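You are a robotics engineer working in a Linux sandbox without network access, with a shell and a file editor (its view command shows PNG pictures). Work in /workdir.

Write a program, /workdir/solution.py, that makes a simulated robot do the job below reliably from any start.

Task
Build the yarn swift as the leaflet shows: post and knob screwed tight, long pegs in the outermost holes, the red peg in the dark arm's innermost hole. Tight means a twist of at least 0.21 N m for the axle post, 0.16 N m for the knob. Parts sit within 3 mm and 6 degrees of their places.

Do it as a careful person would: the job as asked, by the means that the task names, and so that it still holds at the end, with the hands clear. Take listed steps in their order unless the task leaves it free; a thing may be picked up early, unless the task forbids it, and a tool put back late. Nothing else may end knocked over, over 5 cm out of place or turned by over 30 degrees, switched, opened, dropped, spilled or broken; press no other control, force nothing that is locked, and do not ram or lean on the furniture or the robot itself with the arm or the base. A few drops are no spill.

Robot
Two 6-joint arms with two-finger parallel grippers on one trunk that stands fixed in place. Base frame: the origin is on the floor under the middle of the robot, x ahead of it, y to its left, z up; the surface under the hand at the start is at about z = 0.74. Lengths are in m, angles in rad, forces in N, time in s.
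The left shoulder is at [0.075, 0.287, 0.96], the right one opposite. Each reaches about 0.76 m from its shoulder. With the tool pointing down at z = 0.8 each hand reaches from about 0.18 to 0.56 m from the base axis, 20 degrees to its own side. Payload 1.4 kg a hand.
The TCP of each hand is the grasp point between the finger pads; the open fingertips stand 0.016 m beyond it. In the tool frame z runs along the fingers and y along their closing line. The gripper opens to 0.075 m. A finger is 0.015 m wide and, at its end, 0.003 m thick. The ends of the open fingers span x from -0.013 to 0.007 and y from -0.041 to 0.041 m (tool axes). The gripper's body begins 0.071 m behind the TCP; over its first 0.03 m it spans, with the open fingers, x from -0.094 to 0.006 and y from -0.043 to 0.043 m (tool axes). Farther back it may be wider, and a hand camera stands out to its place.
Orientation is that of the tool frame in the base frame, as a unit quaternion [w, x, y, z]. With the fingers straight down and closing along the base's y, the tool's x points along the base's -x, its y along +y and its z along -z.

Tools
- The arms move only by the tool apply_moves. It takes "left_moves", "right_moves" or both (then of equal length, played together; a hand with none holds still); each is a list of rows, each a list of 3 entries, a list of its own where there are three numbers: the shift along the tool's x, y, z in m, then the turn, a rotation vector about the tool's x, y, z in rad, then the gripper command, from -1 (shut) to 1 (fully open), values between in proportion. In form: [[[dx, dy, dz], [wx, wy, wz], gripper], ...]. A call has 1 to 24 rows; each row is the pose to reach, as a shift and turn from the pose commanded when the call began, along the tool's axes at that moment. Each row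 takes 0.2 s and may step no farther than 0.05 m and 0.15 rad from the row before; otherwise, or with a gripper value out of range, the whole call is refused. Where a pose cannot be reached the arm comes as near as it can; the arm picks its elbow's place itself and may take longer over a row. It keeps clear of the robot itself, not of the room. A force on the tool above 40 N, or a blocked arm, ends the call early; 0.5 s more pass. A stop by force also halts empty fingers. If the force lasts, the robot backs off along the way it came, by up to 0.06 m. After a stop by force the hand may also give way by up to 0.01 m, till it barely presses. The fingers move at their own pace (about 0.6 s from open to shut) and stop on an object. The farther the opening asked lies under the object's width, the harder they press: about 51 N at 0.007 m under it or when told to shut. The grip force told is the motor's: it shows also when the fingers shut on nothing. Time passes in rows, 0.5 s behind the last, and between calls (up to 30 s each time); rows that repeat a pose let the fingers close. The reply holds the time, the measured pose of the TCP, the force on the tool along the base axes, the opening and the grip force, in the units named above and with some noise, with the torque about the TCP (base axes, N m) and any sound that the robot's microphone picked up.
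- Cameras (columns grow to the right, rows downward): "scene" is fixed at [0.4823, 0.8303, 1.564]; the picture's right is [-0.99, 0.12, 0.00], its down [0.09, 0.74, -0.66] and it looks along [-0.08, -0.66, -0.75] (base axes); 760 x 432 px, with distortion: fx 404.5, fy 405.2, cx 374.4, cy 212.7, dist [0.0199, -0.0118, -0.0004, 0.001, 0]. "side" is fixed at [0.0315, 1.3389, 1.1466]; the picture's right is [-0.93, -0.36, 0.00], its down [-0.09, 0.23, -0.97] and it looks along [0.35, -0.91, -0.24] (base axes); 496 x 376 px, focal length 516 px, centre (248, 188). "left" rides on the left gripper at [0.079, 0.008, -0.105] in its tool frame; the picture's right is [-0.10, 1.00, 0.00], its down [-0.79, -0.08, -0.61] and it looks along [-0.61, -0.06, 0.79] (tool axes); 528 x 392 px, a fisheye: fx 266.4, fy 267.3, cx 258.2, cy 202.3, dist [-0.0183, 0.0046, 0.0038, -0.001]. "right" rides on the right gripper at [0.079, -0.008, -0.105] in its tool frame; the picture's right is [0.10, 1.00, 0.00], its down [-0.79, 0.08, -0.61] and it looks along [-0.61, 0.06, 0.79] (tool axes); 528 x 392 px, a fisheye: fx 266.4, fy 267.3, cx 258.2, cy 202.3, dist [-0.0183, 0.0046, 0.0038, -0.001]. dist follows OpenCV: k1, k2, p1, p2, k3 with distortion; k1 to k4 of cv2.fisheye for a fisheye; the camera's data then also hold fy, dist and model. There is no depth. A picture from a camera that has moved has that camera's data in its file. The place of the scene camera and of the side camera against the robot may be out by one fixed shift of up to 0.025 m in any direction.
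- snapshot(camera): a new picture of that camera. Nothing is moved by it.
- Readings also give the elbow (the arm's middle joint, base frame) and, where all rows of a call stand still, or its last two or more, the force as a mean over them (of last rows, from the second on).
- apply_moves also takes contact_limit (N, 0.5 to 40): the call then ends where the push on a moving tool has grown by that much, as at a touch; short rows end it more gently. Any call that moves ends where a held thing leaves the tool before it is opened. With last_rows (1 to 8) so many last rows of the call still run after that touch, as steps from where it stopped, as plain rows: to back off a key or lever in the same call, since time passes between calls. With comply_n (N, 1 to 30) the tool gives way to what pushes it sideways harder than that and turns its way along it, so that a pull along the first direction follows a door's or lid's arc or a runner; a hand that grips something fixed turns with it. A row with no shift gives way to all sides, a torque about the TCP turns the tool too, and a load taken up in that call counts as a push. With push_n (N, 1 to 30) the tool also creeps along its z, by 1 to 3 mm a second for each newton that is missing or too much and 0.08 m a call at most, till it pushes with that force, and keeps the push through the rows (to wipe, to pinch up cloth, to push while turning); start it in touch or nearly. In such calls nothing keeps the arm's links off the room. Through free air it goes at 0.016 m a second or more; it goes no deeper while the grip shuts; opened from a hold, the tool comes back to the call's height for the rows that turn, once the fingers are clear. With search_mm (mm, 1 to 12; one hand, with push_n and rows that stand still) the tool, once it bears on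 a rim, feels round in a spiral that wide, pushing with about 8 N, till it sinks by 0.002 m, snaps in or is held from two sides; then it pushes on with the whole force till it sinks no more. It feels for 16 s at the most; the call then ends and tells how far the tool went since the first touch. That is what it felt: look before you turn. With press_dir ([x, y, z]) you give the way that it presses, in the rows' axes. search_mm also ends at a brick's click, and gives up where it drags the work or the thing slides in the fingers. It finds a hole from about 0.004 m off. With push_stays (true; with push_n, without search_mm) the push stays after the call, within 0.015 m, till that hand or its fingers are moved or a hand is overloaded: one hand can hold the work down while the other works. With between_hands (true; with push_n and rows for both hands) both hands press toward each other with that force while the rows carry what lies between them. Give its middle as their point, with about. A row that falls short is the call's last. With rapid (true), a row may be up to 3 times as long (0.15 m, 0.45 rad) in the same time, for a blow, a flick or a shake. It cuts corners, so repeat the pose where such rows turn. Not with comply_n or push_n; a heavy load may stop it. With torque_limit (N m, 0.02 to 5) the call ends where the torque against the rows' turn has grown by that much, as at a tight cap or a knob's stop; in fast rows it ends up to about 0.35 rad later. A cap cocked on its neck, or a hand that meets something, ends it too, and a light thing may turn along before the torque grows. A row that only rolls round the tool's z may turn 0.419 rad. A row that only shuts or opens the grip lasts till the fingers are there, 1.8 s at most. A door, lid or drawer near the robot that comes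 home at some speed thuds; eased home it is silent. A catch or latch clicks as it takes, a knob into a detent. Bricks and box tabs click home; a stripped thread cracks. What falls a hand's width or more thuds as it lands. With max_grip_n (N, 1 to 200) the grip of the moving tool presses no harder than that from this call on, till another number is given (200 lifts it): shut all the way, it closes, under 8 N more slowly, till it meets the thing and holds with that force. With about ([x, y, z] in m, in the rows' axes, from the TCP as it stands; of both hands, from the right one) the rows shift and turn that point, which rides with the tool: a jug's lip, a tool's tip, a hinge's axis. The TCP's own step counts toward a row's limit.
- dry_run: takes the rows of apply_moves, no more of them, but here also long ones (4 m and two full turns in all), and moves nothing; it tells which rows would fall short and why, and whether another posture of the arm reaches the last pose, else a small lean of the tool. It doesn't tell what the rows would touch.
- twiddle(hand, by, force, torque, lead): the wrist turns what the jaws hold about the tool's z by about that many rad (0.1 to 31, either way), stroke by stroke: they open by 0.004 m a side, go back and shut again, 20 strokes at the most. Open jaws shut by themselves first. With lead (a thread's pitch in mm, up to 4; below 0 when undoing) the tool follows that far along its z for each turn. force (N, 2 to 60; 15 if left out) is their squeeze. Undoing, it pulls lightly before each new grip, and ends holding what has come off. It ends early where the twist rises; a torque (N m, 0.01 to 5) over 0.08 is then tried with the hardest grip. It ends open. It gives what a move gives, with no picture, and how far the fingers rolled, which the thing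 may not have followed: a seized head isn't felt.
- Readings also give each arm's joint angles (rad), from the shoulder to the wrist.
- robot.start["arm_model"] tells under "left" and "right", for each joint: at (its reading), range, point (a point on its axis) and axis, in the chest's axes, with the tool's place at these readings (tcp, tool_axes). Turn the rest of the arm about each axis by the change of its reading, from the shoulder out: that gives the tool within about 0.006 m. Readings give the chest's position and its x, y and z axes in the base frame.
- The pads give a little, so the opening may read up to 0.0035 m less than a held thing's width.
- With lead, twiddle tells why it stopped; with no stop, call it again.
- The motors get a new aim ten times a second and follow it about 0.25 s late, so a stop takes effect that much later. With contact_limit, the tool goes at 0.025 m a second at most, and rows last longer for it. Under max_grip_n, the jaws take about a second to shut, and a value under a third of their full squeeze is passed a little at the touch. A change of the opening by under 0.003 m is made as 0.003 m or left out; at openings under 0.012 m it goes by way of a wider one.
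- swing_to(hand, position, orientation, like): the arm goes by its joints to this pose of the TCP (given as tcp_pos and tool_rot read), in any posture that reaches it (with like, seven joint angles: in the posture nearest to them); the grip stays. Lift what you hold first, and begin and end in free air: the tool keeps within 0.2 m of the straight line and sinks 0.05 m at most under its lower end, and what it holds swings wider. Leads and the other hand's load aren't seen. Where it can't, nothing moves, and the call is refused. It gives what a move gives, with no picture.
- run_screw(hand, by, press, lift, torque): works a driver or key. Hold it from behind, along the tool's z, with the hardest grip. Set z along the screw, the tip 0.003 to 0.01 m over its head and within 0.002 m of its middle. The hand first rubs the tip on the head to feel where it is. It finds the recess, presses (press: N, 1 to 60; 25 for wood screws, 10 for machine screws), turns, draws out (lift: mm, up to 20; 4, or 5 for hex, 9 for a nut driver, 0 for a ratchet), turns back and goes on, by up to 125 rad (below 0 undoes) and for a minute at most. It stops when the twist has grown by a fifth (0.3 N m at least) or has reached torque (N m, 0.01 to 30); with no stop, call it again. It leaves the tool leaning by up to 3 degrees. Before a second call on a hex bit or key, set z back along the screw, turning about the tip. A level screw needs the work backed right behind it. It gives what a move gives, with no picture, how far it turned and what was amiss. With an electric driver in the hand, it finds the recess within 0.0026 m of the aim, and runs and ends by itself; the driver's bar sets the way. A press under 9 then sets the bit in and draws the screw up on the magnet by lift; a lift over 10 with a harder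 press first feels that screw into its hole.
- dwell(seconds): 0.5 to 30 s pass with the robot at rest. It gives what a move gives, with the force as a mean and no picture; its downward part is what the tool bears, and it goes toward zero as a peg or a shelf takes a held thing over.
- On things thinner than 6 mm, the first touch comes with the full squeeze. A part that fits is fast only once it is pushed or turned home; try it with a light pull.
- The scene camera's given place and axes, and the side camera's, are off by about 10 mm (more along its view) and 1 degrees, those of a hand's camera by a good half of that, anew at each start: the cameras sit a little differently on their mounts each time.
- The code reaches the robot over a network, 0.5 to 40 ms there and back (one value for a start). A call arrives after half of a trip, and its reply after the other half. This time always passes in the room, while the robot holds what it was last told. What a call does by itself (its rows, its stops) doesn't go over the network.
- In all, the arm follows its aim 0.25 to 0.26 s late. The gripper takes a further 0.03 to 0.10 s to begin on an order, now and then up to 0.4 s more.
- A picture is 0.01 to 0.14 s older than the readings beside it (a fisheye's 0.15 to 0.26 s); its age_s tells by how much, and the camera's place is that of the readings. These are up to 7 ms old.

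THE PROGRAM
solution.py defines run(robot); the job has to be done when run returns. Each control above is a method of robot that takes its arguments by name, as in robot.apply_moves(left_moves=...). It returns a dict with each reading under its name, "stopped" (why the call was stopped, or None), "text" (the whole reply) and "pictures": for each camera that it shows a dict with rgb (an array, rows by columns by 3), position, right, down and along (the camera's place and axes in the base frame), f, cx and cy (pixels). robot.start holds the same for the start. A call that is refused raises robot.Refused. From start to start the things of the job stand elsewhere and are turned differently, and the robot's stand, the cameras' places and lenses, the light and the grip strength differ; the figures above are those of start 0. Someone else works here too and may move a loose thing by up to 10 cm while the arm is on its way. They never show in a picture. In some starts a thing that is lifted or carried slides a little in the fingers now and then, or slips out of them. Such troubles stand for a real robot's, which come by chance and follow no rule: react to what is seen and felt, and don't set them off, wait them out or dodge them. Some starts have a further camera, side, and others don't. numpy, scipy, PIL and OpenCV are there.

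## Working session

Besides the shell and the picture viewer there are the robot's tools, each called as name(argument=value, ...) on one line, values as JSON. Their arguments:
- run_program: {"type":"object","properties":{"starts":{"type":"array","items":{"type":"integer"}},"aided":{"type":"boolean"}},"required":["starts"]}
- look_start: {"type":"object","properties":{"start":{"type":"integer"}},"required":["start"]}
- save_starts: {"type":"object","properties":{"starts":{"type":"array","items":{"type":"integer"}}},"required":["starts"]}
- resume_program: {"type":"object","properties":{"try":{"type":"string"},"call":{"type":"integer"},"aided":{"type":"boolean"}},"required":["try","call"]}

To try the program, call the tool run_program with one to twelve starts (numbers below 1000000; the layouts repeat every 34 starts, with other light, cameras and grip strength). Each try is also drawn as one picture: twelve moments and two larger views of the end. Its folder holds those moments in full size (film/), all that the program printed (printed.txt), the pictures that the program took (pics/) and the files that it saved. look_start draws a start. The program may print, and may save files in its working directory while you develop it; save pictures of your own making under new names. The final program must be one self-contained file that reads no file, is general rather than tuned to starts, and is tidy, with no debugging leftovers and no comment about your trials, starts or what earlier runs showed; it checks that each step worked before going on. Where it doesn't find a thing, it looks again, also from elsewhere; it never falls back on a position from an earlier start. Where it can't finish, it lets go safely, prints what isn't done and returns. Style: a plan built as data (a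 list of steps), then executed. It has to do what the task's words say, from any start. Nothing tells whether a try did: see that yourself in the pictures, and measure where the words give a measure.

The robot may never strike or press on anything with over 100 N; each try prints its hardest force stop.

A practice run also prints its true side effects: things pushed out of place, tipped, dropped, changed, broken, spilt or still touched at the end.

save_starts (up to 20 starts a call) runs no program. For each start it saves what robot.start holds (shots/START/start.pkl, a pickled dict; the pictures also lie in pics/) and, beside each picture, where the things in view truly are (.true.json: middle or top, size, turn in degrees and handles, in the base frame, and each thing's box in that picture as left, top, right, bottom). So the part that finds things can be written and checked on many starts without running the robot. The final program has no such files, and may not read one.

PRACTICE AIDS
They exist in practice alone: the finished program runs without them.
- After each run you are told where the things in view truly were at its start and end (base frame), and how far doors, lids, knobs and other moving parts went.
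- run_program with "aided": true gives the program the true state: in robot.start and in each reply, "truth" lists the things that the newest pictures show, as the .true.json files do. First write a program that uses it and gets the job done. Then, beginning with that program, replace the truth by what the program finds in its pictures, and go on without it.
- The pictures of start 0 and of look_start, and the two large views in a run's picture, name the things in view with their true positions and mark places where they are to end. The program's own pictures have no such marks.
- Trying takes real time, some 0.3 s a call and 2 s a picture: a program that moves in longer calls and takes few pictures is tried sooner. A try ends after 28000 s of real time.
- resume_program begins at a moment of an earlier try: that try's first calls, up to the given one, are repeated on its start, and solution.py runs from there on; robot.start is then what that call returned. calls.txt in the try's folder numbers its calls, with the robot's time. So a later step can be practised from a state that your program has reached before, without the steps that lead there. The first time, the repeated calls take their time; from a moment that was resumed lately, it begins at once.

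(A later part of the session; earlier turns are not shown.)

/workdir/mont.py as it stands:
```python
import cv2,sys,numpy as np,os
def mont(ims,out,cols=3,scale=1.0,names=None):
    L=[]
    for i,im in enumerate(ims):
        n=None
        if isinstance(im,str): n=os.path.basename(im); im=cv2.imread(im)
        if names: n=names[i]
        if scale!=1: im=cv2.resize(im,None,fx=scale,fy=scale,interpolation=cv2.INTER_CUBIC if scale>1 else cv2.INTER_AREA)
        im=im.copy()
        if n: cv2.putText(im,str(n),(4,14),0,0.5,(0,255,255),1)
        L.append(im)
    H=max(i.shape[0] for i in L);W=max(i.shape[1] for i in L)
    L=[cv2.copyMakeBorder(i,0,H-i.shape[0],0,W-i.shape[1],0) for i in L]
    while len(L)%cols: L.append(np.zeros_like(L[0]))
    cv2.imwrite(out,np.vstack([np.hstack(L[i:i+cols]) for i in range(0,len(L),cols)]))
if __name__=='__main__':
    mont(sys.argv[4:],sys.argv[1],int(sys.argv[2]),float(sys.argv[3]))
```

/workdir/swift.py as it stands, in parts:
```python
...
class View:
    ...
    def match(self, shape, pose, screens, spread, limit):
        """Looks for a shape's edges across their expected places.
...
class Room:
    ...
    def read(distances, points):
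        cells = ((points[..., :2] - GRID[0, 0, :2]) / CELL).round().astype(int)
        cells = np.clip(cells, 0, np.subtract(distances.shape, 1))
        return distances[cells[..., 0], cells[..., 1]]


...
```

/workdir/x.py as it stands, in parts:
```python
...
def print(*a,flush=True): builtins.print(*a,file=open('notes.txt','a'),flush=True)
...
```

```bash
cd /workdir; cat src/j_grasps.py src/k_site.py; cat x.py dev.py nt.sh km.py tr.py
```

```text
# ---------------------------------------------------------------- choosing hands, grasps and regrasps

HOVER = 0.04
# Poses of a part that are all as good, how far above them it has to come in, and the largest
# angle between the fingers and the part's axis that will do.
Place = namedtuple("Place", "poses rise steepest", defaults=(HOVER, PI))
Hop = namedtuple("Hop", "arm grasp source target")
# A part is dragged by a pinch or by the shut fingertips; touch is the tool's frame in the part's.
Pull = namedtuple("Pull", "arm touch shift pinched")
HOP_COST = 2.0
FINGERTIP = MM * np.array([1, 0, 13.5])
PAD = MM * np.array([(x, 0, z) for z in range(-24, 17) for x in range(int(0.9 * z) - 18, 8)])


def pinch(tilt, x, low, high):
    """A grasp at x whose fingertips come down to low, with the pads centred on what lies below high."""
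    axes = tool_axes(0, tilt)
    pad = PAD @ axes.T
    height = low - pad[:, 2].min()
    return frame((x - pad[pad[:, 2] + height < high, 0].mean(), 0, height), axes)


def grasps_for(shape):
    """Tool frames in the part's frame, and how much each is liked."""
    tilts = DEG * np.array([-30, -15, 0, 15, 30, 40, 46])
    if not shape.round:
        places = [x for x in (0, 0.035, -0.035, 0.06, -0.06, 0.085, -0.085, 0.11, -0.11)
                  if abs(x) < shape.length / 3]
        found = [(pinch(tilt, x, 3 * MM, shape.height), -10 * abs(x) - tilt ** 2) for x in places for tilt in tilts]
    elif shape.height < shape.width:
        found = [(pinch(tilt, 0, 1.5 * MM, shape.height), -tilt ** 2) for tilt in tilts]
    else:
        height = shape.body[1] - min(0.018, 0.4 * (shape.body[1] - shape.body[0]))
        found = [(frame(height * Z, tool_axes(0, tilt)) @ frame(-depth * Z), -0.5 * tilt ** 2 - 100 * depth)
                 for tilt in DEG * np.arange(-120, 121, 15)
                 for depth in ((6 * MM,) if shape.width > 0.02 else (3 * MM, 11 * MM))]
    frames, merits = map(np.array, zip(*found))
    return frames, merits - merits.max()


GRASPS = {shape: grasps_for(shape) for shape in SHAPES.values()}


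def opening_for(shape):
    return shape.width + 0.02


def rise_over(shape, pose):
    return 0.06 if len(shape.stances) > 1 and lean(pose) < PI / 4 else HOVER


def stance_of(part):
    return part.shape.stances[-1 if lean(part.pose) > PI / 4 else 0]


def as_it_lies(shape, pose):
    return Place(equivalents(shape, pose), rise_over(shape, pose))


def equivalents(shape, pose):
    """The poses in which a part looks the same from outside."""
    if not shape.round:
        return np.array([pose, pose @ HALF_TURN])
    if lean(pose) < PI / 4:
        return pose @ frame(axes=spins(2, np.arange(24) * PI / 12))
    level = math.atan2(pose[2, 1], pose[2, 0])
    return pose @ frame(axes=spins(2, np.array([level, level + PI])))


def ease(arm, tools, rise, leeway=0.0):
    """How easily an arm reaches tool frames from above; minus infinity where it doesn't."""
    spare = np.minimum(*(freedom(*arm.joints_for(shifted(tools, height * Z))) for height in (0, rise)))
    return np.where(spare > 0.04 - 10 * leeway, 3 * np.minimum(spare, 0.3) - 0.9, -np.inf)


def rate(space, arm, shape, place, grasps, leeway=0.0):
    """Scores, by pose and grasp, for holding a part at a place; leeway eases the limits."""
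    tools = place.poses[:, None] @ grasps
    scores = np.where(-grasps[:, 2, 2] >= math.cos(place.steepest), ease(arm, tools, place.rise, leeway), -np.inf)
    lifted = balls_at(shape, shifted(place.poses[0], place.rise * Z))
    if (distance_to(lifted[:, :3], SHELF) - lifted[:, 3]).min() < 0.008 - leeway:
        scores[:] = -np.inf
    for height in (0, place.rise / 2, place.rise):
        fit = np.isfinite(scores)
        if fit.any():
            joints = arm.joints_for(shifted(tools[fit], height * Z))[0]
            clearance = space.clearance(arm, joints, opening_for(shape), grazing=0.015)
            scores[fit] += np.where(clearance > 2 * MM - leeway, 30 * np.minimum(clearance - 0.012, 0), -np.inf)
    return scores


def balls_at(shape, poses):
    centres = apply(poses, shape.balls[:, :3])
    return np.concatenate([centres, 0 * centres[..., :1] + shape.balls[:, 3:]], -1)


def from_shoulder(points, side):
    return norm(points[..., :2] - [0.06, 0.3 * side])


def awkwardness(part):
    """How far a part lies from where the hands work well."""
    centres = apply(part.pose, part.shape.balls[:, :3])
    far = min(from_shoulder(centres.mean(0), side) for side in SIDES.values())
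    return max(0, far - 0.45) + 2 * max(0, 0.22 - centres[:, 0].min())


def catches(part):
    """Where shut fingertips catch a part (behind a bar, in a hole), and the way they pull (zero: any)."""
    shape = part.shape
    if shape.round:
        return [(apply(part.pose, shape.height * Z), 0 * Z)] * (shape.height < shape.width)
    return [(apply(part.pose, (share * shape.length, side * (shape.width / 2 + 0.02), 0.005)), -side * part.pose[:3, 1])
            for share in (0, 0.2, -0.2, 0.4, -0.4) for side in (1, -1)]


def pinches(part):
    """Tool frames that grip a part well enough to slide it, and how much each is liked."""
    grasps, merits = GRASPS[part.shape]
    if part.shape is POST:
        grasps = frame(0.088 * Z, tool_axes(0, DEG * np.array([-39, -40, -42, -45, -60, -90]))) @ frame((-0.003, 0, -0.012))
        merits = np.zeros(len(grasps))
    poses = equivalents(part.shape, part.pose)
    return (poses[:, None] @ grasps).reshape(-1, 4, 4), np.tile(merits / 4, len(poses))


def touches(arm, point):
    """Tool frames that set the shut fingertips on a point, and how much each is liked."""
    out = point - [0.06, 0.3 * arm.side, 0]
    tilts, rolls = np.reshape(np.meshgrid(DEG * np.array([-30, -15, 0, 20, 30, 36, 42, 50, 56, 62, 68]), outward(PI / 4, 2)), (2, -1))
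    axes = tool_axes(math.atan2(out[1], out[0]), tilts, rolls)
    return frame(point + 3 * MM * Z - axes @ FINGERTIP, axes), -tilts ** 2 - 0.1 * np.abs(rolls)


def dragged(part, point, shift, stages=4):
    """The poses through which a part goes when it is dragged by a point, or else pinched."""
    if point is None:
        return shifted(part.pose, np.outer(np.arange(stages) + 1, shift / stages))
    poses, step, balls = [part.pose], shift / stages, part.shape.balls
    middle = np.average(balls[:, :3], 0, balls[:, 3] ** 3)
    extent = np.average(norm(balls[:, :3] - middle) + balls[:, 3], 0, balls[:, 3] ** 3)
    for stage in range(stages):
        lever = (point + stage * step - apply(poses[-1], middle)) * [1, 1, 0]
        turn = np.cross(lever, step) / (extent ** 2 + lever @ lever)
        poses.append(shifted(turned(poses[-1], point + stage * step, turn), step))
    return np.array(poses[1:])


def gap_between(poses, shape, other):
    """Distance from a shape at some poses to a part."""
    centres = apply(inv(other.pose) @ poses, shape.balls[:, :3])
    return (distance_to(centres, other.shape.bounds) - shape.balls[:, 3]).min(-1)


def free_poses(space, shape):
    """Poses in which a part can be set down on the table, clear of everything."""
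    spots = GRID[56:124:7, 80:314:8].reshape(-1, 3)
    found = []
    for stance in shape.stances:
        yaws = np.arange(0, 2 * PI if shape.round else PI, PI / 8 if stance.length else 7)
        poses = (frame(spots[:, None], spins(2, yaws)) @ stance.pose).reshape(-1, 4, 4)
        balls = balls_at(shape, poses)
        on_table = space.room.read(space.room.inland, balls).min(1) > 0.02
        found.append(poses[on_table][space.around(balls[on_table]).min(1) > 0.02])
    return np.concatenate(found)


def rate_all(space, arms, shape, place):
    """Scores for all grasps of the first arm and then of the second."""
    grasps, merits = GRASPS[shape]
    return np.concatenate([rate(space, arm, shape, place, grasps).max(0) + merits / 2 for arm in arms])


def plan_hop(space, arms, part, source, goal, spots, direct=True):
    """The first pick and place of the best chain of at most three that brings a part to its goal.

    spots() lists places for a regrasp; they are rated by reach alone until a chain leads
    through them.
    """
    shape, places = part.shape, [source, goal]
    grasps, merits = GRASPS[shape]

    def rated(place):
        return rate_all(space, arms, shape, place)

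    scores = np.array([rated(place) for place in places])
    if not np.isfinite(scores).any(1).all():
        return None
    chain = [0, 1]
    if not direct or (scores[0] + scores[1]).max() < -HOP_COST:
        places += spots()
        rough = [np.concatenate([ease(arm, place.poses[::1 + len(place.poses) // 8, None] @ grasps, place.rise).max(0)
                                 + merits / 2 for arm in arms]) for place in places[2:]]
        scores, checked = np.vstack([scores] + rough), {0, 1}
        while (chain := best_chain(scores, direct)) and not checked.issuperset(chain):
            for index in set(chain) - checked:
                scores[index] = rated(places[index])
                checked.add(index)
    if not chain:
        return None
    which, grasp = divmod((scores[0] + scores[chain[1]]).argmax(), len(grasps))
    arm = arms[which]
    start = source.poses[rate(space, arm, shape, source, grasps[[grasp]]).argmax()]
    return Hop(arm, inv(part.pose) @ start @ grasps[grasp], source, places[chain[1]])


def best_chain(scores, direct):
    """Indices of places from the start (0) to the goal (1); scores are by place and grasp."""
    first, last = (scores + scores[0]).max(1), (scores + scores[1]).max(1)
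    first[:2] = last[:2] = -np.inf
    via = (first + last).argmax()
    chains = [((scores[0] + scores[1]).max(), [0, 1]), (first[via] + last[via] - HOP_COST, [0, via, 1])]
    arrive, leave = scores + first[:, None], scores + last[:, None]
    grasp = (arrive.max(0) + leave.max(0)).argmax()
    chains.append((arrive[:, grasp].max() + leave[:, grasp].max() - 2 * HOP_COST,
                   [0, arrive[:, grasp].argmax(), leave[:, grasp].argmax(), 1]))
    score, chain = max(chains[not direct:], key=lambda entry: entry[0])
    return chain if np.isfinite(score) else None


# ---------------------------------------------------------------- the swift, and where to build it

QUARTER_TURN = spins(2, PI / 2)
# A part's pose in the part that bears it, and how far above that the two first meet.
Seat = namedtuple("Seat", "parent local depth")
SEATS = {
    "foot": Seat("base", frame(axes=QUARTER_TURN), 0.024),
    "post": Seat("base", frame(0.024 * Z), 0.012),
    "washer 1": Seat("post", frame(0.045 * Z), 0.0495),
    "dark arm": Seat("post", frame(0.053 * Z), 0.0415),
    "light arm": Seat("dark arm", frame(axes=QUARTER_TURN), 0.0315),
    "washer 2": Seat("post", frame(0.073 * Z), 0.0215),
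    "knob": Seat("post", frame(0.082 * Z), 0.0125),
}
OUTER_SEATS = [Seat(arm, frame((x, 0, 0.003)), 0.017)
               for arm in ("dark arm", "light arm") for x in (OUTER_HOLE, -OUTER_HOLE)]
INNER_SEATS = [Seat("dark arm", frame((x, 0, 0.003)), 0.017) for x in (INNER_HOLE, -INNER_HOLE)]
PEG_SEATS = OUTER_SEATS + INNER_SEATS + [Seat("holder", slot, 0.017) for slot in IN_HOLDER.values()]
ROTOR_RADIUS = 0.211


def in_swift(name):
    """A part's pose in the base's frame when the swift is built."""
    return frame() if name == "base" else in_swift(SEATS[name].parent) @ SEATS[name].local


def hinders(name, poses, sites):
    """Whether a loose part lies where parts that go in before it will be."""
    order = ["base", *SEATS, name]
    earlier = [other for other in order[:order.index(name)] if not SHAPES[other].round]
    if name != "base":
        earlier = set(earlier + ["foot"]) - {name}
    shape, gap = SHAPES[name], np.inf
    for other in earlier:
        local = apply(inv(sites @ in_swift(other)) @ poses, shape.balls[:, :3])
        column = SHAPES[other].bounds + [0, 0, 0, 0, 0, 1, 0]
        room_for_hand = 0.025 if shape.round and other.endswith("arm") else 0
        gap = np.minimum(gap, (distance_to(local, column) - shape.balls[:, 3]).min(-1) - room_for_hand)
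    return gap


def choose_site(world, room):
    """A pose for the base where the rotor can turn, both hands can work and little is in the way."""
    base, holder = world.parts["base"], world.parts["holder"]
    sites = frame(GRID[77:98:2, 164:250:3].reshape(-1, 1, 3), spins(2, np.arange(12) * PI / 12))
    sites = np.concatenate([base.pose[None], sites.reshape(-1, 4, 4)])
    hubs, pegs = sites[:, :3, 3], apply(holder.pose, [slot[:3, 3] for slot in IN_HOLDER.values()])
    space = Space(room, [part for part in world.known() if part.root is holder])
    feet, rotor = (np.concatenate([balls_at(SHAPES[name], sites @ in_swift(name)) for name in names], 1)
                   for names in (("base", "foot"), ("dark arm", "light arm")))
    free_radius = np.min([hubs[:, 0] - SHELF[0] - SHELF[3], room.around(hubs + 0.077 * Z),
                          norm(hubs[:, None, :2] - pegs[:, :2]).min(1) - 0.008], 0)

    def excess(values, limit, scale):
        return (np.maximum(0, values - limit) / scale) ** 2

    cost = 0.8 * (np.arange(len(sites)) > 0)
    cost += excess(ROTOR_RADIUS + 0.024, free_radius, 0.005)
    cost += excess(0.045, np.minimum(space.around(rotor).min(1), space.around(feet).min(1)), 0.014)
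    cost += excess(0.02, room.read(room.inland, feet).min(1), 0.006)
    cost += excess(from_shoulder(hubs, 1), 0.37, 0.02) + excess(from_shoulder(hubs, -1), 0.58, 0.04)
    for part in world.known():
        if part.name in SEATS:
            gap = hinders(part.name, part.pose, sites)
            cost += np.clip((0.025 - gap) / 0.01, 0, 1) * (0.8 if part.shape.round else 1.5)
    return sites[cost.argmin()]
from dev import *
import traceback,builtins
def print(*a,flush=True): builtins.print(*a,file=open('notes.txt','a'),flush=True)
class Job(Builder):
    def note(s,*w): print(f'[{s.robot.n}]',*[mmdeg(x) if isinstance(x,np.ndarray) and x.shape==(6,) else round(float(x),3) if isinstance(x,float) else x for x in w],flush=True)
    def look(s,arm):
        v=super().look(arm); cv2.imwrite(f'k{s.robot.n:04d}.jpg',draw(s.world,v,2))
        held=s.world.held_by(arm); tr=s.robot.log[-1][2].get('truth')
        if held: s.note('  held',held.name,offset(getattr(s,'was',{}).get(held.name,held.local),held.local),s.world.support(v,[held]).get(held)and np.round(s.world.support(v,[held])[held],2)); s.was={held.name:held.local}
        else: s.was={}
        return v
    def follow_up(s,v,root):
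        s.note('ASTRAY',root.name,np.round(list(s.world.support(v,[root]).values()),2),np.round(coverage(v,root,BLUE),2),root.pose[:3,3]); super().follow_up(v,root); s.note('   ->',None if root.state is None else root.pose[:3,3])
    def send(s,arm,aims,**o):
        ok=super().send(arm,aims,**o)
        if not ok and not o: s.note('STOP',s.reply['stopped'],[l for l in s.reply['text'].split('\n') if not l.startswith(('left_','right_','chest','time'))])
        return ok
    def mark(s,name): save(s,name+'.pkl'); print('MARK',name,'call',s.robot.n,flush=True)
def resume(robot,f,n):
    L=Log(robot); j=load(Job,'/workdir/runs/'+f+'.pkl',L); L.n=n; j.take(robot.start); return L,j
def go(robot,src=None,n=0,first=0,last=99):
    t0=time.time(); L,j=resume(robot,src,n) if src else (L:=Log(robot),Job(L)); tr=[]
    try:
        for i,step in list(enumerate(PLAN))[first:last]:
            for k in range(ATTEMPTS):
                try: getattr(j,step.action)(*step.arguments); break
                except Trouble as e: print(f'[{L.n}] TROUBLE',step.text,':',e,flush=True); tr.append(f'{L.n} {e}'); j.recover()
            else: print('GAVE UP',step.text); tr.append('GAVE UP'); carry_out(j,PLAN[-1]); break
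            j.mark(f's{i+1}')
    finally: L.save(); builtins.print(f'END calls {L.n} real {time.time()-t0:.0f}s cpu {time.process_time():.0f}s',[t[:44] for t in tr[:5]],len(tr),tr[-1:]==['GAVE UP'])
import sys; sys.path.insert(0,'/workdir')
import swift as S
from swift import *
import json,glob,pickle,time
from mont import mont
np.set_printoptions(precision=3,suppress=True,linewidth=220)
def things(s):
    th={}
    for f in glob.glob(f'/workdir/shots/{s%34}/pics/*.true.json'):
        for t in json.load(open(f))['things']: th[(t['name'],tuple(t['centre']))]=t
    return list(th.values())
NAMES={'swift base':'base','cross foot':'foot','dark arm':'dark arm','light arm':'light arm','peg holder':'holder','knob':'knob','axle post':'post','short peg':'red peg'}
def truthposes(th):
    out={}; k={'glide washer':0,'long peg':0}
    for t in sorted(th,key=lambda t:t['centre'][0]):
        n=t['name']; c=t['centre']; y=np.radians(t['yaw'])
        if n in k: k[n]+=1; name=n.replace('glide ','')+f' {k[n]}'
        elif n in NAMES: name=NAMES[n]
        else: continue
        if n=='axle post' and t['tilt']>45: T=frame(c,rot(Z*y)@LYING)@frame((0,0,-.047))
        else: T=frame((c[0],c[1],t['foot_top_z'][0]),rot(Z*(y+(PI/2 if n=='peg holder' else 0))))
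        out[name]=T
    return out
def shots(run):
    L=pickle.load(open(run+'/log.pkl','rb')); out=[]; last=None
    for l in L:
        if 'left_tcp_pos' in l[2]: last=l[2]
        if l[0]=='snapshot': out.append((l[1]['camera'],last,l[2]['pic']))
    return out
def q6(r,h): return np.delete(r[h+'_joint angles'],2)
def draw(w,v,k=2,targets=None,mask=True):
    im=np.clip(v.image*(0.6+0.4*v.clear[...,None] if mask else 1),0,255).astype(np.uint8)
    im=cv2.resize(im[...,::-1],None,fx=k,fy=k,interpolation=cv2.INTER_CUBIC)
    for t,(m,_) in w.matches(v,targets or w.known(),2.0).items():
        for p,ok in zip(m.pixels,(m.strength>0)&(np.abs(m.shifts)<1.2)): cv2.circle(im,tuple(np.round(((p+.5)*k-.5)*16).astype(int).tolist()),10,(0,255,0) if ok else (0,0,255),-1,cv2.LINE_AA,4)
    return im
class Log:
    """robot proxy that records calls"""
    def __init__(s,robot):
        s.r=robot; s.Refused=robot.Refused; s.start=robot.start; s.log=[('start',{},{k:v for k,v in robot.start.items() if k!='pictures'})]; s.n=0
        s.log[0][2]['pictures']={k:s.pack(v) for k,v in robot.start.get('pictures',{}).items() if k in SIDES}
    def pack(s,p): return dict(p,rgb=cv2.imencode('.png',p['rgb'])[1])
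    def __getattr__(s,name):
        f=getattr(s.r,name)
        def g(**k):
            s.n+=1
            try: r=f(**k)
            except s.Refused as e: s.log.append((name,k,{'refused':str(e)})); raise
            e=dict(r); e['pictures']={c:s.pack(p) for c,p in (r.get('pictures') or {}).items()}; s.log.append((name,k,e)); return r
        return g
    def save(s): pickle.dump(s.log,open('log.pkl','wb'))
def unpack(e):
    e=dict(e); e['pictures']={c:dict(p,rgb=cv2.imdecode(p['rgb'],1)) for c,p in e.get('pictures',{}).items()}; return e
class Replay:
    class Refused(Exception): pass
    def __init__(s,run): s.log=pickle.load(open(run+'/log.pkl','rb')); s.start=unpack(s.log[0][2]); s.n=0
    def __getattr__(s,name):
        def g(**k):
            s.n+=1; n,kk,e=s.log[s.n]; assert n==name,(s.n,n,name)
            if 'refused' in e: raise s.Refused(e['refused'])
            return unpack(e)
        return g
def mmdeg(t): return np.round(t*([1000]*3+[57.3]*3),1)

class _P(pickle.Pickler):
    def persistent_id(s,o):
        if isinstance(o,Shape): return next(k for k,v in SHAPES.items() if v is o)
        if isinstance(o,(Log,Replay)): return 'robot'
class _U(pickle.Unpickler):
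    def persistent_load(s,k): return s.robot if k=='robot' else SHAPES[k]
def save(job,f): _P(open(f,'wb')).dump(job.__dict__)
def load(cls,f,robot=None):
    u=_U(open(f,'rb')); u.robot=robot; job=cls.__new__(cls); job.__dict__.update(u.load()); return job
#!/bin/bash
# nt.sh RUN from to [pattern to drop]
f=/workdir/runs/$1/notes.txt; [ -f $f ] || f=/workdir/runs/$1/printed.txt
awk -v a=$2 -v b=$3 '{ if (match($0,/^\[[0-9]+\]/)) n=substr($0,2,RLENGTH-2)+0; if (n>=a && n<=b && length($0)>0) print }' $f | grep -v -E "${4:-^$}" | cut -c1-170
import cv2,sys,glob
from mont import mont
run=sys.argv[1]; ims=[]
for k in sys.argv[2:]:
    im=cv2.imread(f'/workdir/runs/{run}/k{int(k):04d}.jpg'); cv2.putText(im,k,(10,40),0,1.2,(0,255,255),2); ims.append(im[:660])
n=len(ims); mont(ims,'/workdir/v/a.png',min(n,2 if n<5 else 3),.9 if n<5 else .6)
import sys,pickle,numpy as np
run,name=sys.argv[1:3]; L=pickle.load(open(f'/workdir/runs/{run}/log.pkl','rb')); last={}
for i,(n,k,e) in enumerate(L):
    for t in e.get('truth') or []:
        if t['name']==name:
            c=np.array(t['centre']); 
            if not last or np.linalg.norm(c-last['c'])>float(sys.argv[3] if len(sys.argv)>3 else .004): print(i,n,c,t['yaw'],t.get('tilt')); last['c']=c
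```

```bash
cd /workdir; cat src/c_shapes.py; ls runs/027_start5 | head -30; ./nt.sh 027_start5 100 200 'zzzz' | cut -c1-220 | head -120
```

```text
# ---------------------------------------------------------------- the parts' shapes

EDGE_SPACING = 3 * MM
# Colours against the table's: log blue/red, log green/red and log brightness.
Colour = namedtuple("Colour", "mean spread")
WOOD = Colour((-1.03, -0.44, -0.02), (0.13, 0.08, 0.45))
WALNUT = Colour((-0.8, -0.44, -0.45), (0.13, 0.08, 0.3))
BEECH = Colour((-0.89, -0.38, 0.15), (0.12, 0.07, 0.4))
MAPLE = Colour((-0.69, -0.28, 0.42), (0.1, 0.06, 0.35))
WHITE = Colour((-0.42, -0.19, 0.55), (0.1, 0.07, 0.3))
BLACK = Colour((-0.37, -0.18, -0.8), (0.14, 0.1, 0.4))
RED = Colour((-1.55, -1.28, -0.65), (0.35, 0.3, 0.5))
BLUE = Colour((0, 0, -0.1), (0.12, 0.08, 0.5))
LYING = spins(1, PI / 2)
# A way to rest on the table: the pose over the middle of the footprint, the footprint's length
# (0 for a round one) and width, and two heights between which the part fills it.
Stance = namedtuple("Stance", "pose length width heights")


class Shape:
    """Edges to look for and solids to avoid. The origin is the middle of the underside."""

    def __init__(self, colour):
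        self.colour = colour
        self.edges, self.flanks, self.heads, self.solids, self.balls = [], [], [], [], []

    def line(self, start, end, face, other_face):
        count = max(2, int(norm(end - start) / EDGE_SPACING))
        for share in (np.arange(count) + 0.5) / count:
            self.edges.append([start + share * (end - start), unit(end - start), face, other_face])

    def ring(self, centre, radius, face, is_hole=False):
        count = max(10, int(2 * PI * radius / EDGE_SPACING))
        for turn in spins(2, np.arange(count) * 2 * PI / count):
            self.edges.append([centre + radius * turn[:, 0], turn[:, 1], face,
                               face if is_hole else turn[:, 0]])

    def finish(self):
        self.edges, self.solids, self.balls = map(np.array, (self.edges, self.solids, self.balls))
        top = (self.solids[:, 2] + self.solids[:, 5]).max()
        sides = (np.abs(self.solids[:, :2]) + self.solids[:, 3:5]).max(0)
        self.bounds = np.r_[0, 0, top / 2, sides, top / 2, 0]

    def seen_from(self, eye):
        """Points on the edges that face the eye, their ways, outer sides and outline flags."""
        points, ways, face, other_face = self.edges.transpose(1, 0, 2)
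        first, second = (((eye - points) * n).sum(1) > 0 for n in (face, other_face))
        kept = first | second
        found = [(points[kept], ways[kept], (face + other_face)[kept], (first ^ second)[kept])]
        for radius, low, high in self.flanks:
            if radius < norm(eye[:2]):
                heights = strung(low * Z, high * Z, EDGE_SPACING)[1:-1]
                for sign in (1, -1):
                    angle = math.atan2(eye[1], eye[0]) + sign * math.acos(radius / norm(eye[:2]))
                    out = spins(2, angle)[:, 0] + 0 * heights
                    found.append((heights + radius * out, Z + 0 * out, out,
                                  np.full(len(out), radius > 4 * MM)))
        for radius, height in self.heads:
            sight = unit(eye - height * Z)
            across, angles = unit(np.cross(Z, sight)), np.linspace(0.2, PI - 0.2, 8)[:, None]
            out = np.cos(angles) * across + np.sin(angles) * np.cross(sight, across)
            found.append((height * Z + radius * out, np.cross(sight, out), out, np.ones(8, bool)))
        return [np.concatenate(column) for column in zip(*found)]


def hidden_by(solids, eye, points, slack=0.4 * MM):
    """Which lines of sight pass through one of the solids."""
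    ray = points - eye
    ray = np.where(np.abs(ray) < 1e-9, 1e-9, ray)
    hidden = np.zeros(len(points), bool)
    for solid in solids:
        start = eye - solid[:3]
        a, b = (slack - solid[3:6] - start) / ray, (solid[3:6] - slack - start) / ray
        enter, leave = np.minimum(a, b).max(1), np.maximum(a, b).min(1)
        if solid[6]:
            square, cross = (ray[:, :2] ** 2).sum(1), ray[:, :2] @ start[:2]
            root = np.sqrt(np.maximum(
                0, cross ** 2 - square * (start[:2] @ start[:2] - (solid[6] - slack) ** 2)))
            enter = np.maximum(enter, (-cross - root) / square)
            leave = np.minimum(leave, (-cross + root) / square)
        hidden |= (enter < leave) & (enter < 1) & (leave > 0)
    return hidden


class Bar(Shape):
    """A bar along x with a half-lap notch in its top (1), its underside (-1) or neither."""
    round = False

    def __init__(self, colour, length, width, height, notch=0, holes=(), stud=0.0):
        super().__init__(colour)
        self.length, self.width, self.height = length, width, height
        end, side, middle = length / 2, width / 2, height / 2
        cut = [(side, height), (side, middle), (-side, middle), (-side, height)] if notch else []
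        profile = [(-end, 0), (end, 0), (end, height)] + cut + [(-end, height)]
        if notch < 0:
            profile = [(-x, height - z) for x, z in profile]
        corners = np.array([(x, 0, z) for x, z in profile])
        faces = unit(np.cross(Y, np.roll(corners, -1, 0) - corners))
        for i, corner in enumerate(corners):
            self.line(corner - side * Y, corner + side * Y, faces[i - 1], faces[i])
            for way in (Y, -Y):
                self.line(corners[i - 1] + side * way, corner + side * way, faces[i - 1], way)
        for x, radius in holes:
            self.ring(x * X + (middle if notch > 0 and x == 0 else height) * Z, radius, Z, True)
        self.solids = [(0, 0, middle, end, side, middle, 0)]
        if notch:
            self.solids = [(sign * (end + side) / 2, 0, middle, (end - side) / 2, side, middle, 0)
                           for sign in (1, -1)]
            self.solids.append((0, 0, middle - notch * middle / 2, end, side, middle / 2, 0))
        if stud:
            self.solids.append((0, 0, stud / 2, 4 * MM, 4 * MM, stud / 2, 4 * MM))
        for y in (side - middle, middle - side):
            self.balls += [(x, y, middle, middle) for x in strung([middle - end], [end - middle], 0.02)[:, 0]]
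        self.stances = [Stance(frame(), length, width, (2 * MM, height - 2 * MM))]
        self.finish()


class Turned(Shape):
    """A part that is round about z: sections of radius, lower and upper end; a ball as head."""
    round = True

    def __init__(self, colour, sections, hole=0.0, head=0.0):
        super().__init__(colour)
        self.height = sections[-1][2] + 2 * head
        for radius, low, high in sections:
            self.flanks.append((radius, low, high))
            self.solids.append((0, 0, (low + high) / 2, radius, radius, (high - low) / 2, radius))
            if radius > 4 * MM and colour is not BLACK:
                self.ring(low * Z, radius, -Z)
            if radius > 4 * MM and not head:
                self.ring(high * Z, radius, Z)
            size = min(radius, (high - low) / 2)
            rim = spins(2, np.arange(8 if size < radius else 1) * PI / 4)[..., 0] * (radius - size)
            for height in np.unique(strung([low + size], [high - size], 0.012)):
                self.balls += [(x, y, height, size) for x, y, _ in rim]
        if hole:
            self.ring(self.height * Z, hole, Z, True)
        if head:
            self.heads.append((head, self.height - head))
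            self.balls.append((0, 0, self.height - head, head))
            self.solids.append((0, 0, self.height - head) + (0.75 * head,) * 4)
        radius, low, high = max(sections)
        self.width, self.body = 2 * radius, (low, high)
        self.stances = [Stance(frame(), 0, self.width, (low + MM, high - MM))]
        if self.height > self.width:
            self.stances.append(Stance(frame((-(low + high) / 2, 0, radius), LYING), high - low,
                                       self.width, (0.6 * radius, 1.4 * radius)))
        self.finish()


OUTER_HOLE, INNER_HOLE = 0.19, 0.075
ARM_HOLES = [(0, 4.5 * MM)] + [(sign * x, 5 * MM) for sign in (1, -1) for x in (OUTER_HOLE, 0.16, 0.13)]
BASE = Bar(WOOD, 0.3, 0.04, 0.024, 1, stud=0.036)
FOOT = Bar(WOOD, 0.3, 0.04, 0.024, -1, [(0, 4.5 * MM)])
DARK_ARM = Bar(WALNUT, 0.42, 0.032, 0.02, 1, ARM_HOLES)
LIGHT_ARM = Bar(MAPLE, 0.42, 0.032, 0.02, -1, ARM_HOLES)
HOLDER = Bar(BEECH, 0.27, 0.05, 0.022)
WASHER = Turned(WHITE, [(0.02, 0, 0.008)], 4.5 * MM)
KNOB = Turned(BLACK, [(0.0167, 0, 0.02)], 4 * MM)
POST = Turned(WOOD, [(0.015, 0, 0.045), (0.004, 0.045, 0.082), (0.003, 0.082, 0.0945)])
LONG_PEG = Turned(WOOD, [(0.0045, 0, 0.017), (0.008, 0.017, 0.102)], head=0.0075)
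RED_PEG = Turned(RED, [(0.0045, 0, 0.017), (0.008, 0.017, 0.052)], head=0.0075)
calls.txt
film
film.png
k0031.jpg
k0041.jpg
k0044.jpg
k0054.jpg
k0056.jpg
k0058.jpg
k0063.jpg
k0065.jpg
k0070.jpg
k0072.jpg
k0074.jpg
k0079.jpg
k0082.jpg
k0085.jpg
k0092.jpg
k0095.jpg
k0097.jpg
k0102.jpg
k0105.jpg
k0110.jpg
k0114.jpg
k0116.jpg
k0121.jpg
k0124.jpg
k0129.jpg
k0132.jpg
k0134.jpg
[102]   held post [0. 0. 0. 0. 0. 0.] [ 1.   28.99]
[105]   held post [-0.2 -0.1  0.3 -0.  -0.1 -0.4] [ 0.97 29.98]
[110] hop post left [-0.004 -0.     0.031] 2.356 [ 0.28 -0.04  0.74]
[121]   held post [0. 0. 0. 0. 0. 0.] [ 0.73 16.24]
[124]   held post [-0.1 -0.2  0.2  0.1 -0.1  0.1] [ 0.94 16.27]
[129] hop post left [-0.     0.     0.033] 3.142 [0.396 0.156 0.764]
[139] ASTRAY post [[ 0.2  20.74]] [0. 1.] [ 0.277 -0.036  0.792]
[139]    -> [ 0.277 -0.036  0.792]
[139]   held post [0. 0. 0. 0. 0. 0.] [ 0.24 20.73]
[143] ASTRAY post [[ 0.18 20.73]] [0. 1.] [0.393 0.154 0.799]
[143]    -> [0.393 0.154 0.799]
[143]   held post [-0.  0.  0. -0. -0. -0.] [ 0.18 20.73]
[146] ASTRAY post [[ 0.14 20.73]] [0. 1.] [0.393 0.148 0.798]
[146]    -> [0.394 0.152 0.8  ]
[146]   held post [-4.4 -0.5 -2.3 -9.3 -0.4 -0.1] [ 0.2  28.92]
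[148] lower [ 0.1 -7.7 28.  -2.5 -0.  -0.6] [0. 0. 0.]
[150] ASTRAY post [[ 0.14 28.92]] [0. 1.] [0.395 0.148 0.794]
[150]    -> [0.395 0.148 0.794]
[150]   held post [ 0.  0. -0. -0.  0. -0.] [ 0.14 28.92]
[152] lower [-0.3 -7.3 28.6 -2.1 -0.1 -0.3] [0. 0. 0.]
[154] ASTRAY post [[ 0.17 28.92]] [0. 1.] [0.395 0.148 0.794]
[154]    -> [0.405 0.147 0.792]
[154]   held post [ 0.7 -9.2  3.5  4.  -0.4  0.1] [ 0.39 48.46]
[156] lower [ 8.7 -4.7 22.6 -0.7 -2.   0.1] [0.001 0.    0.   ]
[158] ASTRAY base [[  0.12 183.75]] [0.   0.94] [0.396 0.157 0.74 ]
[158]    -> [0.396 0.162 0.74 ]
[158] ASTRAY post [[ 0.27 48.46]] [0.   0.33] [0.405 0.154 0.787]
[158]    -> [0.405 0.153 0.788]
[158]   held post [ 0.2 -0.5 -0.9  1.6  0.   0.9] [ 0.32 47.4 ]
[160] lower [ 9.  -2.6 21.3 -0.3 -2.   0.1] [-0.001  0.     0.   ]
[162] ASTRAY base [[  0.11 191.33]] [0.   0.97] [0.396 0.162 0.74 ]
[162]    -> [0.393 0.173 0.74 ]
[162] ASTRAY post [[ 0.22 47.4 ]] [0.   0.33] [0.402 0.164 0.786]
[162]    -> [0.402 0.164 0.786]
[162]   held post [ 0.  -0.1 -0.7  0.3  0.3  0.4] [ 0.27 47.48]
[164] lower [ 9.9 -3.9 19.1 -1.  -1.7  0.1] [ 0.    -0.001  0.   ]
[166] ASTRAY base [[  0.12 191.76]] [0.   0.97] [0.393 0.173 0.74 ]
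[166]    -> [0.389 0.181 0.74 ]
[166] ASTRAY post [[ 0.25 47.48]] [0.   0.33] [0.399 0.172 0.784]
[166]    -> [0.399 0.173 0.784]
[166]   held post [-0.7 -0.2 -0.3  0.7  0.  -0.6] [ 0.24 46.5 ]
[168] lower [ 9.6 -2.3 19.6 -0.8 -1.8  0.1] [0.001 0.001 0.   ]
[170] ASTRAY base [[  0.1  194.73]] [0.01 1.  ] [0.39  0.181 0.74 ]
[170]    -> [0.383 0.191 0.74 ]
[170] ASTRAY post [[ 0.28 46.5 ]] [0.   0.33] [0.392 0.184 0.784]
[170]    -> [0.393 0.183 0.785]
[170]   held post [ 0.3 -0.2 -0.7  0.1  0.8  0.6] [ 0.28 45.67]
[172] lower [ 7.1 -0.6 20.2 -0.5 -1.5  0. ] [-0.001 -0.     0.   ]
[174] ASTRAY base [[  0.08 198.75]] [0.08 1.  ] [0.383 0.191 0.74 ]
[174]    -> [0.374 0.203 0.74 ]
[174] ASTRAY post [[ 0.24 45.67]] [0.   0.33] [0.383 0.195 0.785]
[174]    -> [0.384 0.194 0.786]
[174]   held post [ 1.4 -0.8 -1.2  1.3  5.2 -0.3] [ 0.35 43.  ]
[176] lower [ 7.9 -1.9 21.  -1.2 -1.3  0.5] [ 0.001 -0.001  0.   ]
[178] ASTRAY base [[  0.05 203.55]] [0.19 1.  ] [0.374 0.203 0.74 ]
[178]    -> [0.361 0.219 0.74 ]
[178] ASTRAY post [[ 0.28 43.  ]] [0.   0.09] [0.372 0.209 0.786]
[178]    -> [0.372 0.209 0.786]
[178]   held post [ 0.2  0.1 -0.2 -0.   0.5  0.1] [ 0.3 43. ]
[180] lower [ 6.1 -1.4 21.2 -0.3 -1.  -0. ] [-0.     0.001  0.   ]
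[182] ASTRAY dark arm [[  0.25 128.42]] [0.  0.6] [0.423 0.346 0.74 ]
[182]    -> [0.423 0.355 0.74 ]
[182] ASTRAY base [[  0.07 203.  ]] [0.19 1.  ] [0.361 0.219 0.74 ]
[182]    -> [0.345 0.233 0.74 ]
[182] ASTRAY post [[ 0.28 43.  ]] [0.  0.1] [0.357 0.223 0.786]
[182]    -> [0.357 0.223 0.785]
[182]   held post [ 0.   0.1  0.4 -0.2  0.5  0.4] [ 0.3 43. ]
[184] lower [ 2.4  0.7 20.6  0.5 -0.6  0.2] [-0.001 -0.001  0.   ]
[186] ASTRAY base [[  0.07 205.4 ]] [0.23 1.  ] [0.345 0.233 0.74 ]
[186]    -> [0.327 0.249 0.74 ]
[186] ASTRAY post [[ 0.3 43. ]] [0.   0.17] [0.338 0.239 0.785]
[186]    -> [0.338 0.239 0.785]
[186]   held post [ 0.  0. -0.  0. -0.  0.] [ 0.3 43. ]
[188] lower [ 2.7  2.7 20.7  0.3 -0.1 -0. ] [0.001 0.001 0.   ]
[190] ASTRAY dark arm [[  0.3  139.83]] [0.04 0.67] [0.423 0.355 0.74 ]
[190]    -> [0.425 0.372 0.74 ]
[190] ASTRAY base [[  0.06 206.03]] [0.27 1.  ] [0.327 0.249 0.74 ]
[190]    -> [0.309 0.267 0.74 ]
[190] ASTRAY post [[ 0.3 43. ]] [0.   0.17] [0.32  0.257 0.785]
[190]    -> [0.32  0.257 0.785]
[190]   held post [ 0.  0. -0.  0.  0.  0.] [ 0.3 43. ]
[192] lower [ 0.   3.9 20.9  0.2 -0.2 -0.1] [-0.002  0.001  0.   ]
[194] ASTRAY base [[  0.05 205.79]] [0.35 1.  ] [0.309 0.268 0.74 ]
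[194]    -> [0.289 0.286 0.74 ]
[194] ASTRAY post [[ 0.3 43. ]] [0.   0.17] [0.299 0.275 0.786]
[194]    -> [0.299 0.276 0.786]
[194]   held post [-0.9  0.   0.4 -0.3  0.9  0.1] [ 0.28 43.  ]
[196] lower [-0.6  3.  20.5  0.6  0.3 -0.2] [ 0.001 -0.002  0.   ]
[198] ASTRAY dark arm [[  0.34 128.9 ]] [0.04 0.77] [0.425 0.372 0.74 ]
[198]    -> [0.429 0.384 0.74 ]
[198] ASTRAY base [[  0.06 203.35]] [0.19 1.  ] [0.289 0.286 0.74 ]
[198]    -> [0.275 0.302 0.74 ]
[198] ASTRAY post [[ 0.28 43.  ]] [0.   0.26] [0.284 0.291 0.788]
[198]    -> [0.283 0.291 0.788]
[198]   held post [-0.2  0.3 -0.4 -0.3  1.   0.5] [ 0.33 42.  ]
[200] lower [-2.4  5.1 21.   0.4  0.3 -0.1] [0.001 0.002 0.   ]
```

```bash
cd /workdir; export OMP_NUM_THREADS=1; python3 km.py 027_start5 121 129 132 134 139 143; python3 tr.py 027_start5 'axle post' | head -20
```

```text
0 start [ 0.467 -0.286  0.755] 0.0 90
101 apply_moves [ 0.465 -0.287  0.787] -4.0 91
103 apply_moves [ 0.305 -0.06   0.82 ] -102.0 90
104 apply_moves [ 0.301 -0.064  0.798] -106.0 89
106 apply_moves [ 0.301 -0.063  0.77 ] -111.0 89
107 apply_moves [ 0.3   -0.064  0.755] -75.0 90
120 apply_moves [ 0.299 -0.063  0.788] -44.0 90
122 apply_moves [ 0.26  -0.014  0.819] -10.0 55
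123 apply_moves [ 0.282 -0.043  0.847] 37.0 1
125 apply_moves [ 0.282 -0.042  0.801] 37.0 1
126 apply_moves [ 0.283 -0.041  0.787] 37.0 1
138 apply_moves [ 0.28  -0.038  0.816] 33.0 0
140 apply_moves [0.315 0.055 0.819] 127.0 1
141 apply_moves [0.382 0.133 0.823] -134.0 1
142 apply_moves [0.396 0.153 0.823] -118.0 1
145 apply_moves [0.396 0.147 0.823] -117.0 8
147 apply_moves [0.394 0.143 0.817] -116.0 16
157 apply_moves [0.395 0.147 0.816] -116.0 19
159 apply_moves [0.395 0.152 0.816] -116.0 18
161 apply_moves [0.393 0.156 0.816] -117.0 19
```

View /workdir/v/a.png

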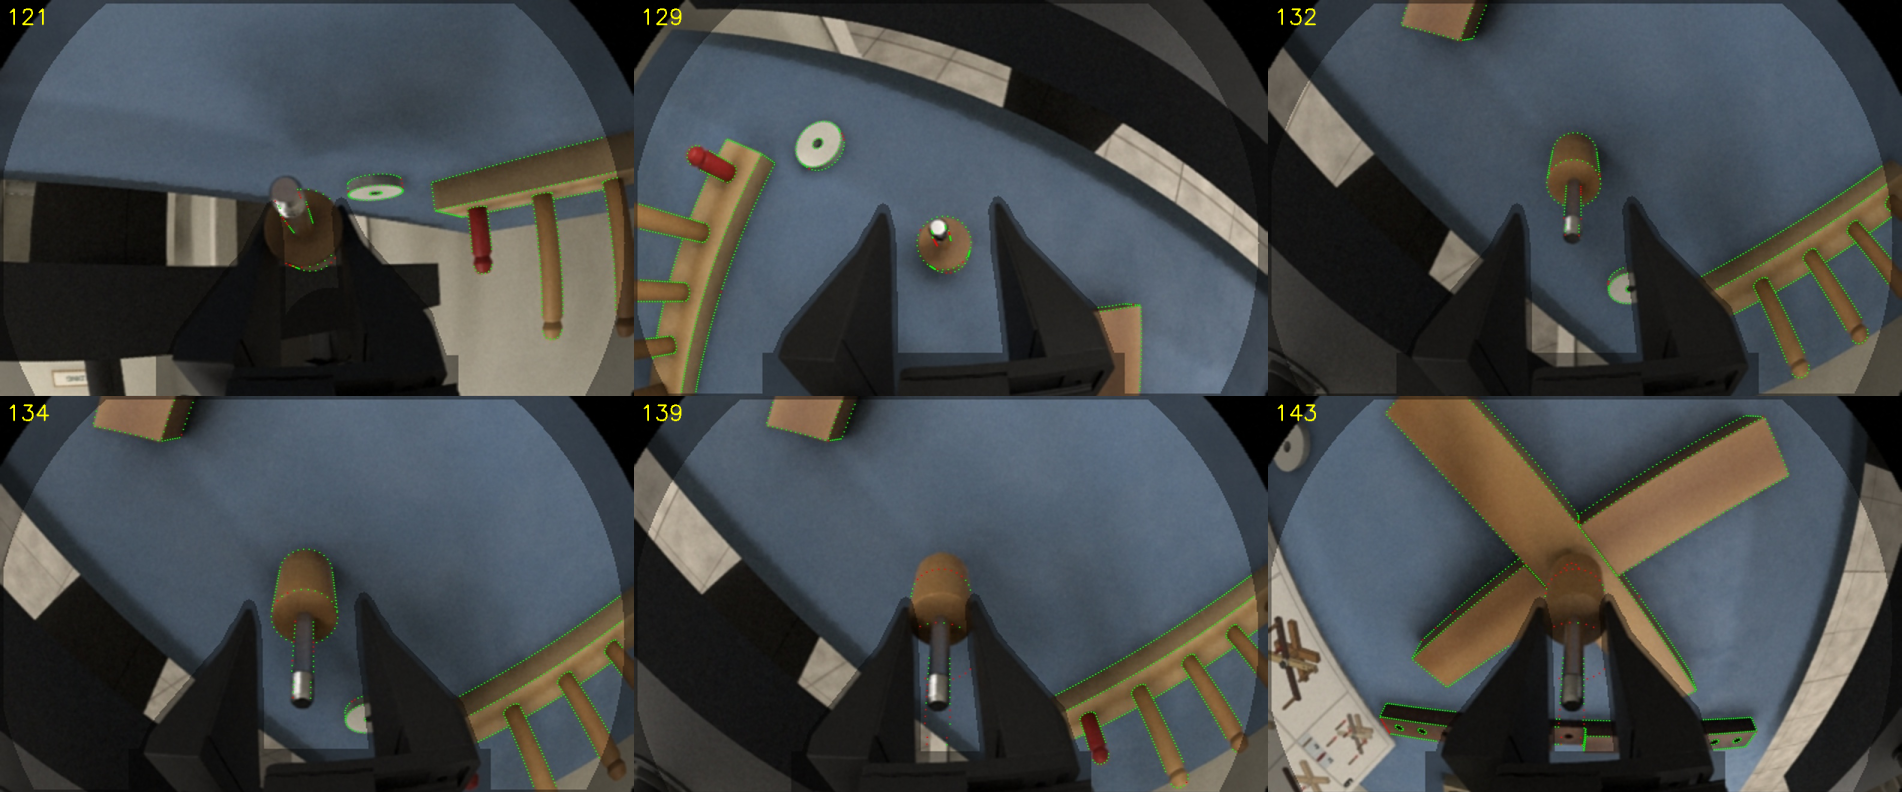

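```bash
cd /workdir; for r in runs/027_start* runs/024_start*; do echo "== $r"; python3 - $r <<'E'
import re,sys
L=open(sys.argv[1]+'/notes.txt').read().split('\n')
out=[]
for i,l in enumerate(L):
    m=re.match(r'\[(\d+)\]   held (.*?) \[(.*?)\] (?:\[(.*?)\]|None)',l)
    if m:
        o=[float(x) for x in m[3].split()]; s=[float(x) for x in m[4].split()] if m[4] else [1,0]
        if max(map(abs,o[:3]))>3 or max(map(abs,o[3:]))>4 or s[0]<.45: out.append(f'{m[1]} {m[2]} {o} {s}')
print(len(out)); print('\n'.join(out[:5]))
E
done
```

```text
== runs/027_start14
0

== runs/027_start16
0

== runs/027_start2
0

== runs/027_start21
0

== runs/027_start24
0

== runs/027_start27
1
265 dark arm [0.3, 0.1, 3.3, -0.4, -0.4, 0.1] [0.99, 82.97]
== runs/027_start28
0

== runs/027_start5
20
139 post [0.0, 0.0, 0.0, 0.0, 0.0, 0.0] [0.24, 20.73]
143 post [-0.0, 0.0, 0.0, -0.0, -0.0, -0.0] [0.18, 20.73]
146 post [-4.4, -0.5, -2.3, -9.3, -0.4, -0.1] [0.2, 28.92]
150 post [0.0, 0.0, -0.0, -0.0, 0.0, -0.0] [0.14, 28.92]
154 post [0.7, -9.2, 3.5, 4.0, -0.4, 0.1] [0.39, 48.46]
== runs/027_start6
0

== runs/027_start9
0

== runs/024_start1
== runs/024_start14
== runs/024_start16
== runs/024_start2
== runs/024_start21
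== runs/024_start27
== runs/024_start28
== runs/024_start3
== runs/024_start5
== runs/024_start6
== runs/024_start8
== runs/024_start9Traceback (most recent call last):
  File "<stdin>", line 2, in <module>
FileNotFoundError: [Errno 2] No such file or directory: 'runs/024_start1/notes.txt'
Traceback (most recent call last):
  File "<stdin>", line 2, in <module>
FileNotFoundError: [Errno 2] No such file or directory: 'runs/024_start14/notes.txt'
Traceback (most recent call last):
  File "<stdin>", line 2, in <module>
FileNotFoundError: [Errno 2] No such file or directory: 'runs/024_start16/notes.txt'
Traceback (most recent call last):
  File "<stdin>", line 2, in <module>
FileNotFoundError: [Errno 2] No such file or directory: 'runs/024_start2/notes.txt'
Traceback (most recent call last):
  File "<stdin>", line 2, in <module>
FileNotFoundError: [Errno 2] No such file or directory: 'runs/024_start21/notes.txt'
Traceback (most recent call last):
  File "<stdin>", line 2, in <module>
FileNotFoundError: [Errno 2] No such file or directory: 'runs/024_start27/notes.txt'
Traceback (most recent call last):
  File "<stdin>", line 2, in <module>
FileNotFoundError: [Errno 2] No such file or directory: 'runs/024_start28/notes.txt'
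Traceback (most recent call last):
  File "<stdin>", line 2, in <module>
FileNotFoundError: [Errno 2] No such file or directory: 'runs/024_start3/notes.txt'
Traceback (most recent call last):
  File "<stdin>", line 2, in <module>
FileNotFoundError: [Errno 2] No such file or directory: 'runs/024_start5/notes.txt'
Traceback (most recent call last):
  File "<stdin>", line 2, in <module>
FileNotFoundError: [Errno 2] No such file or directory: 'runs/024_start6/notes.txt'
Traceback (most recent call last):
  File "<stdin>", line 2, in <module>
FileNotFoundError: [Errno 2] No such file or directory: 'runs/024_start8/notes.txt'
Traceback (most recent call last):
  File "<stdin>", line 2, in <module>
FileNotFoundError: [Errno 2] No such file or directory: 'runs/024_start9/notes.txt'
```

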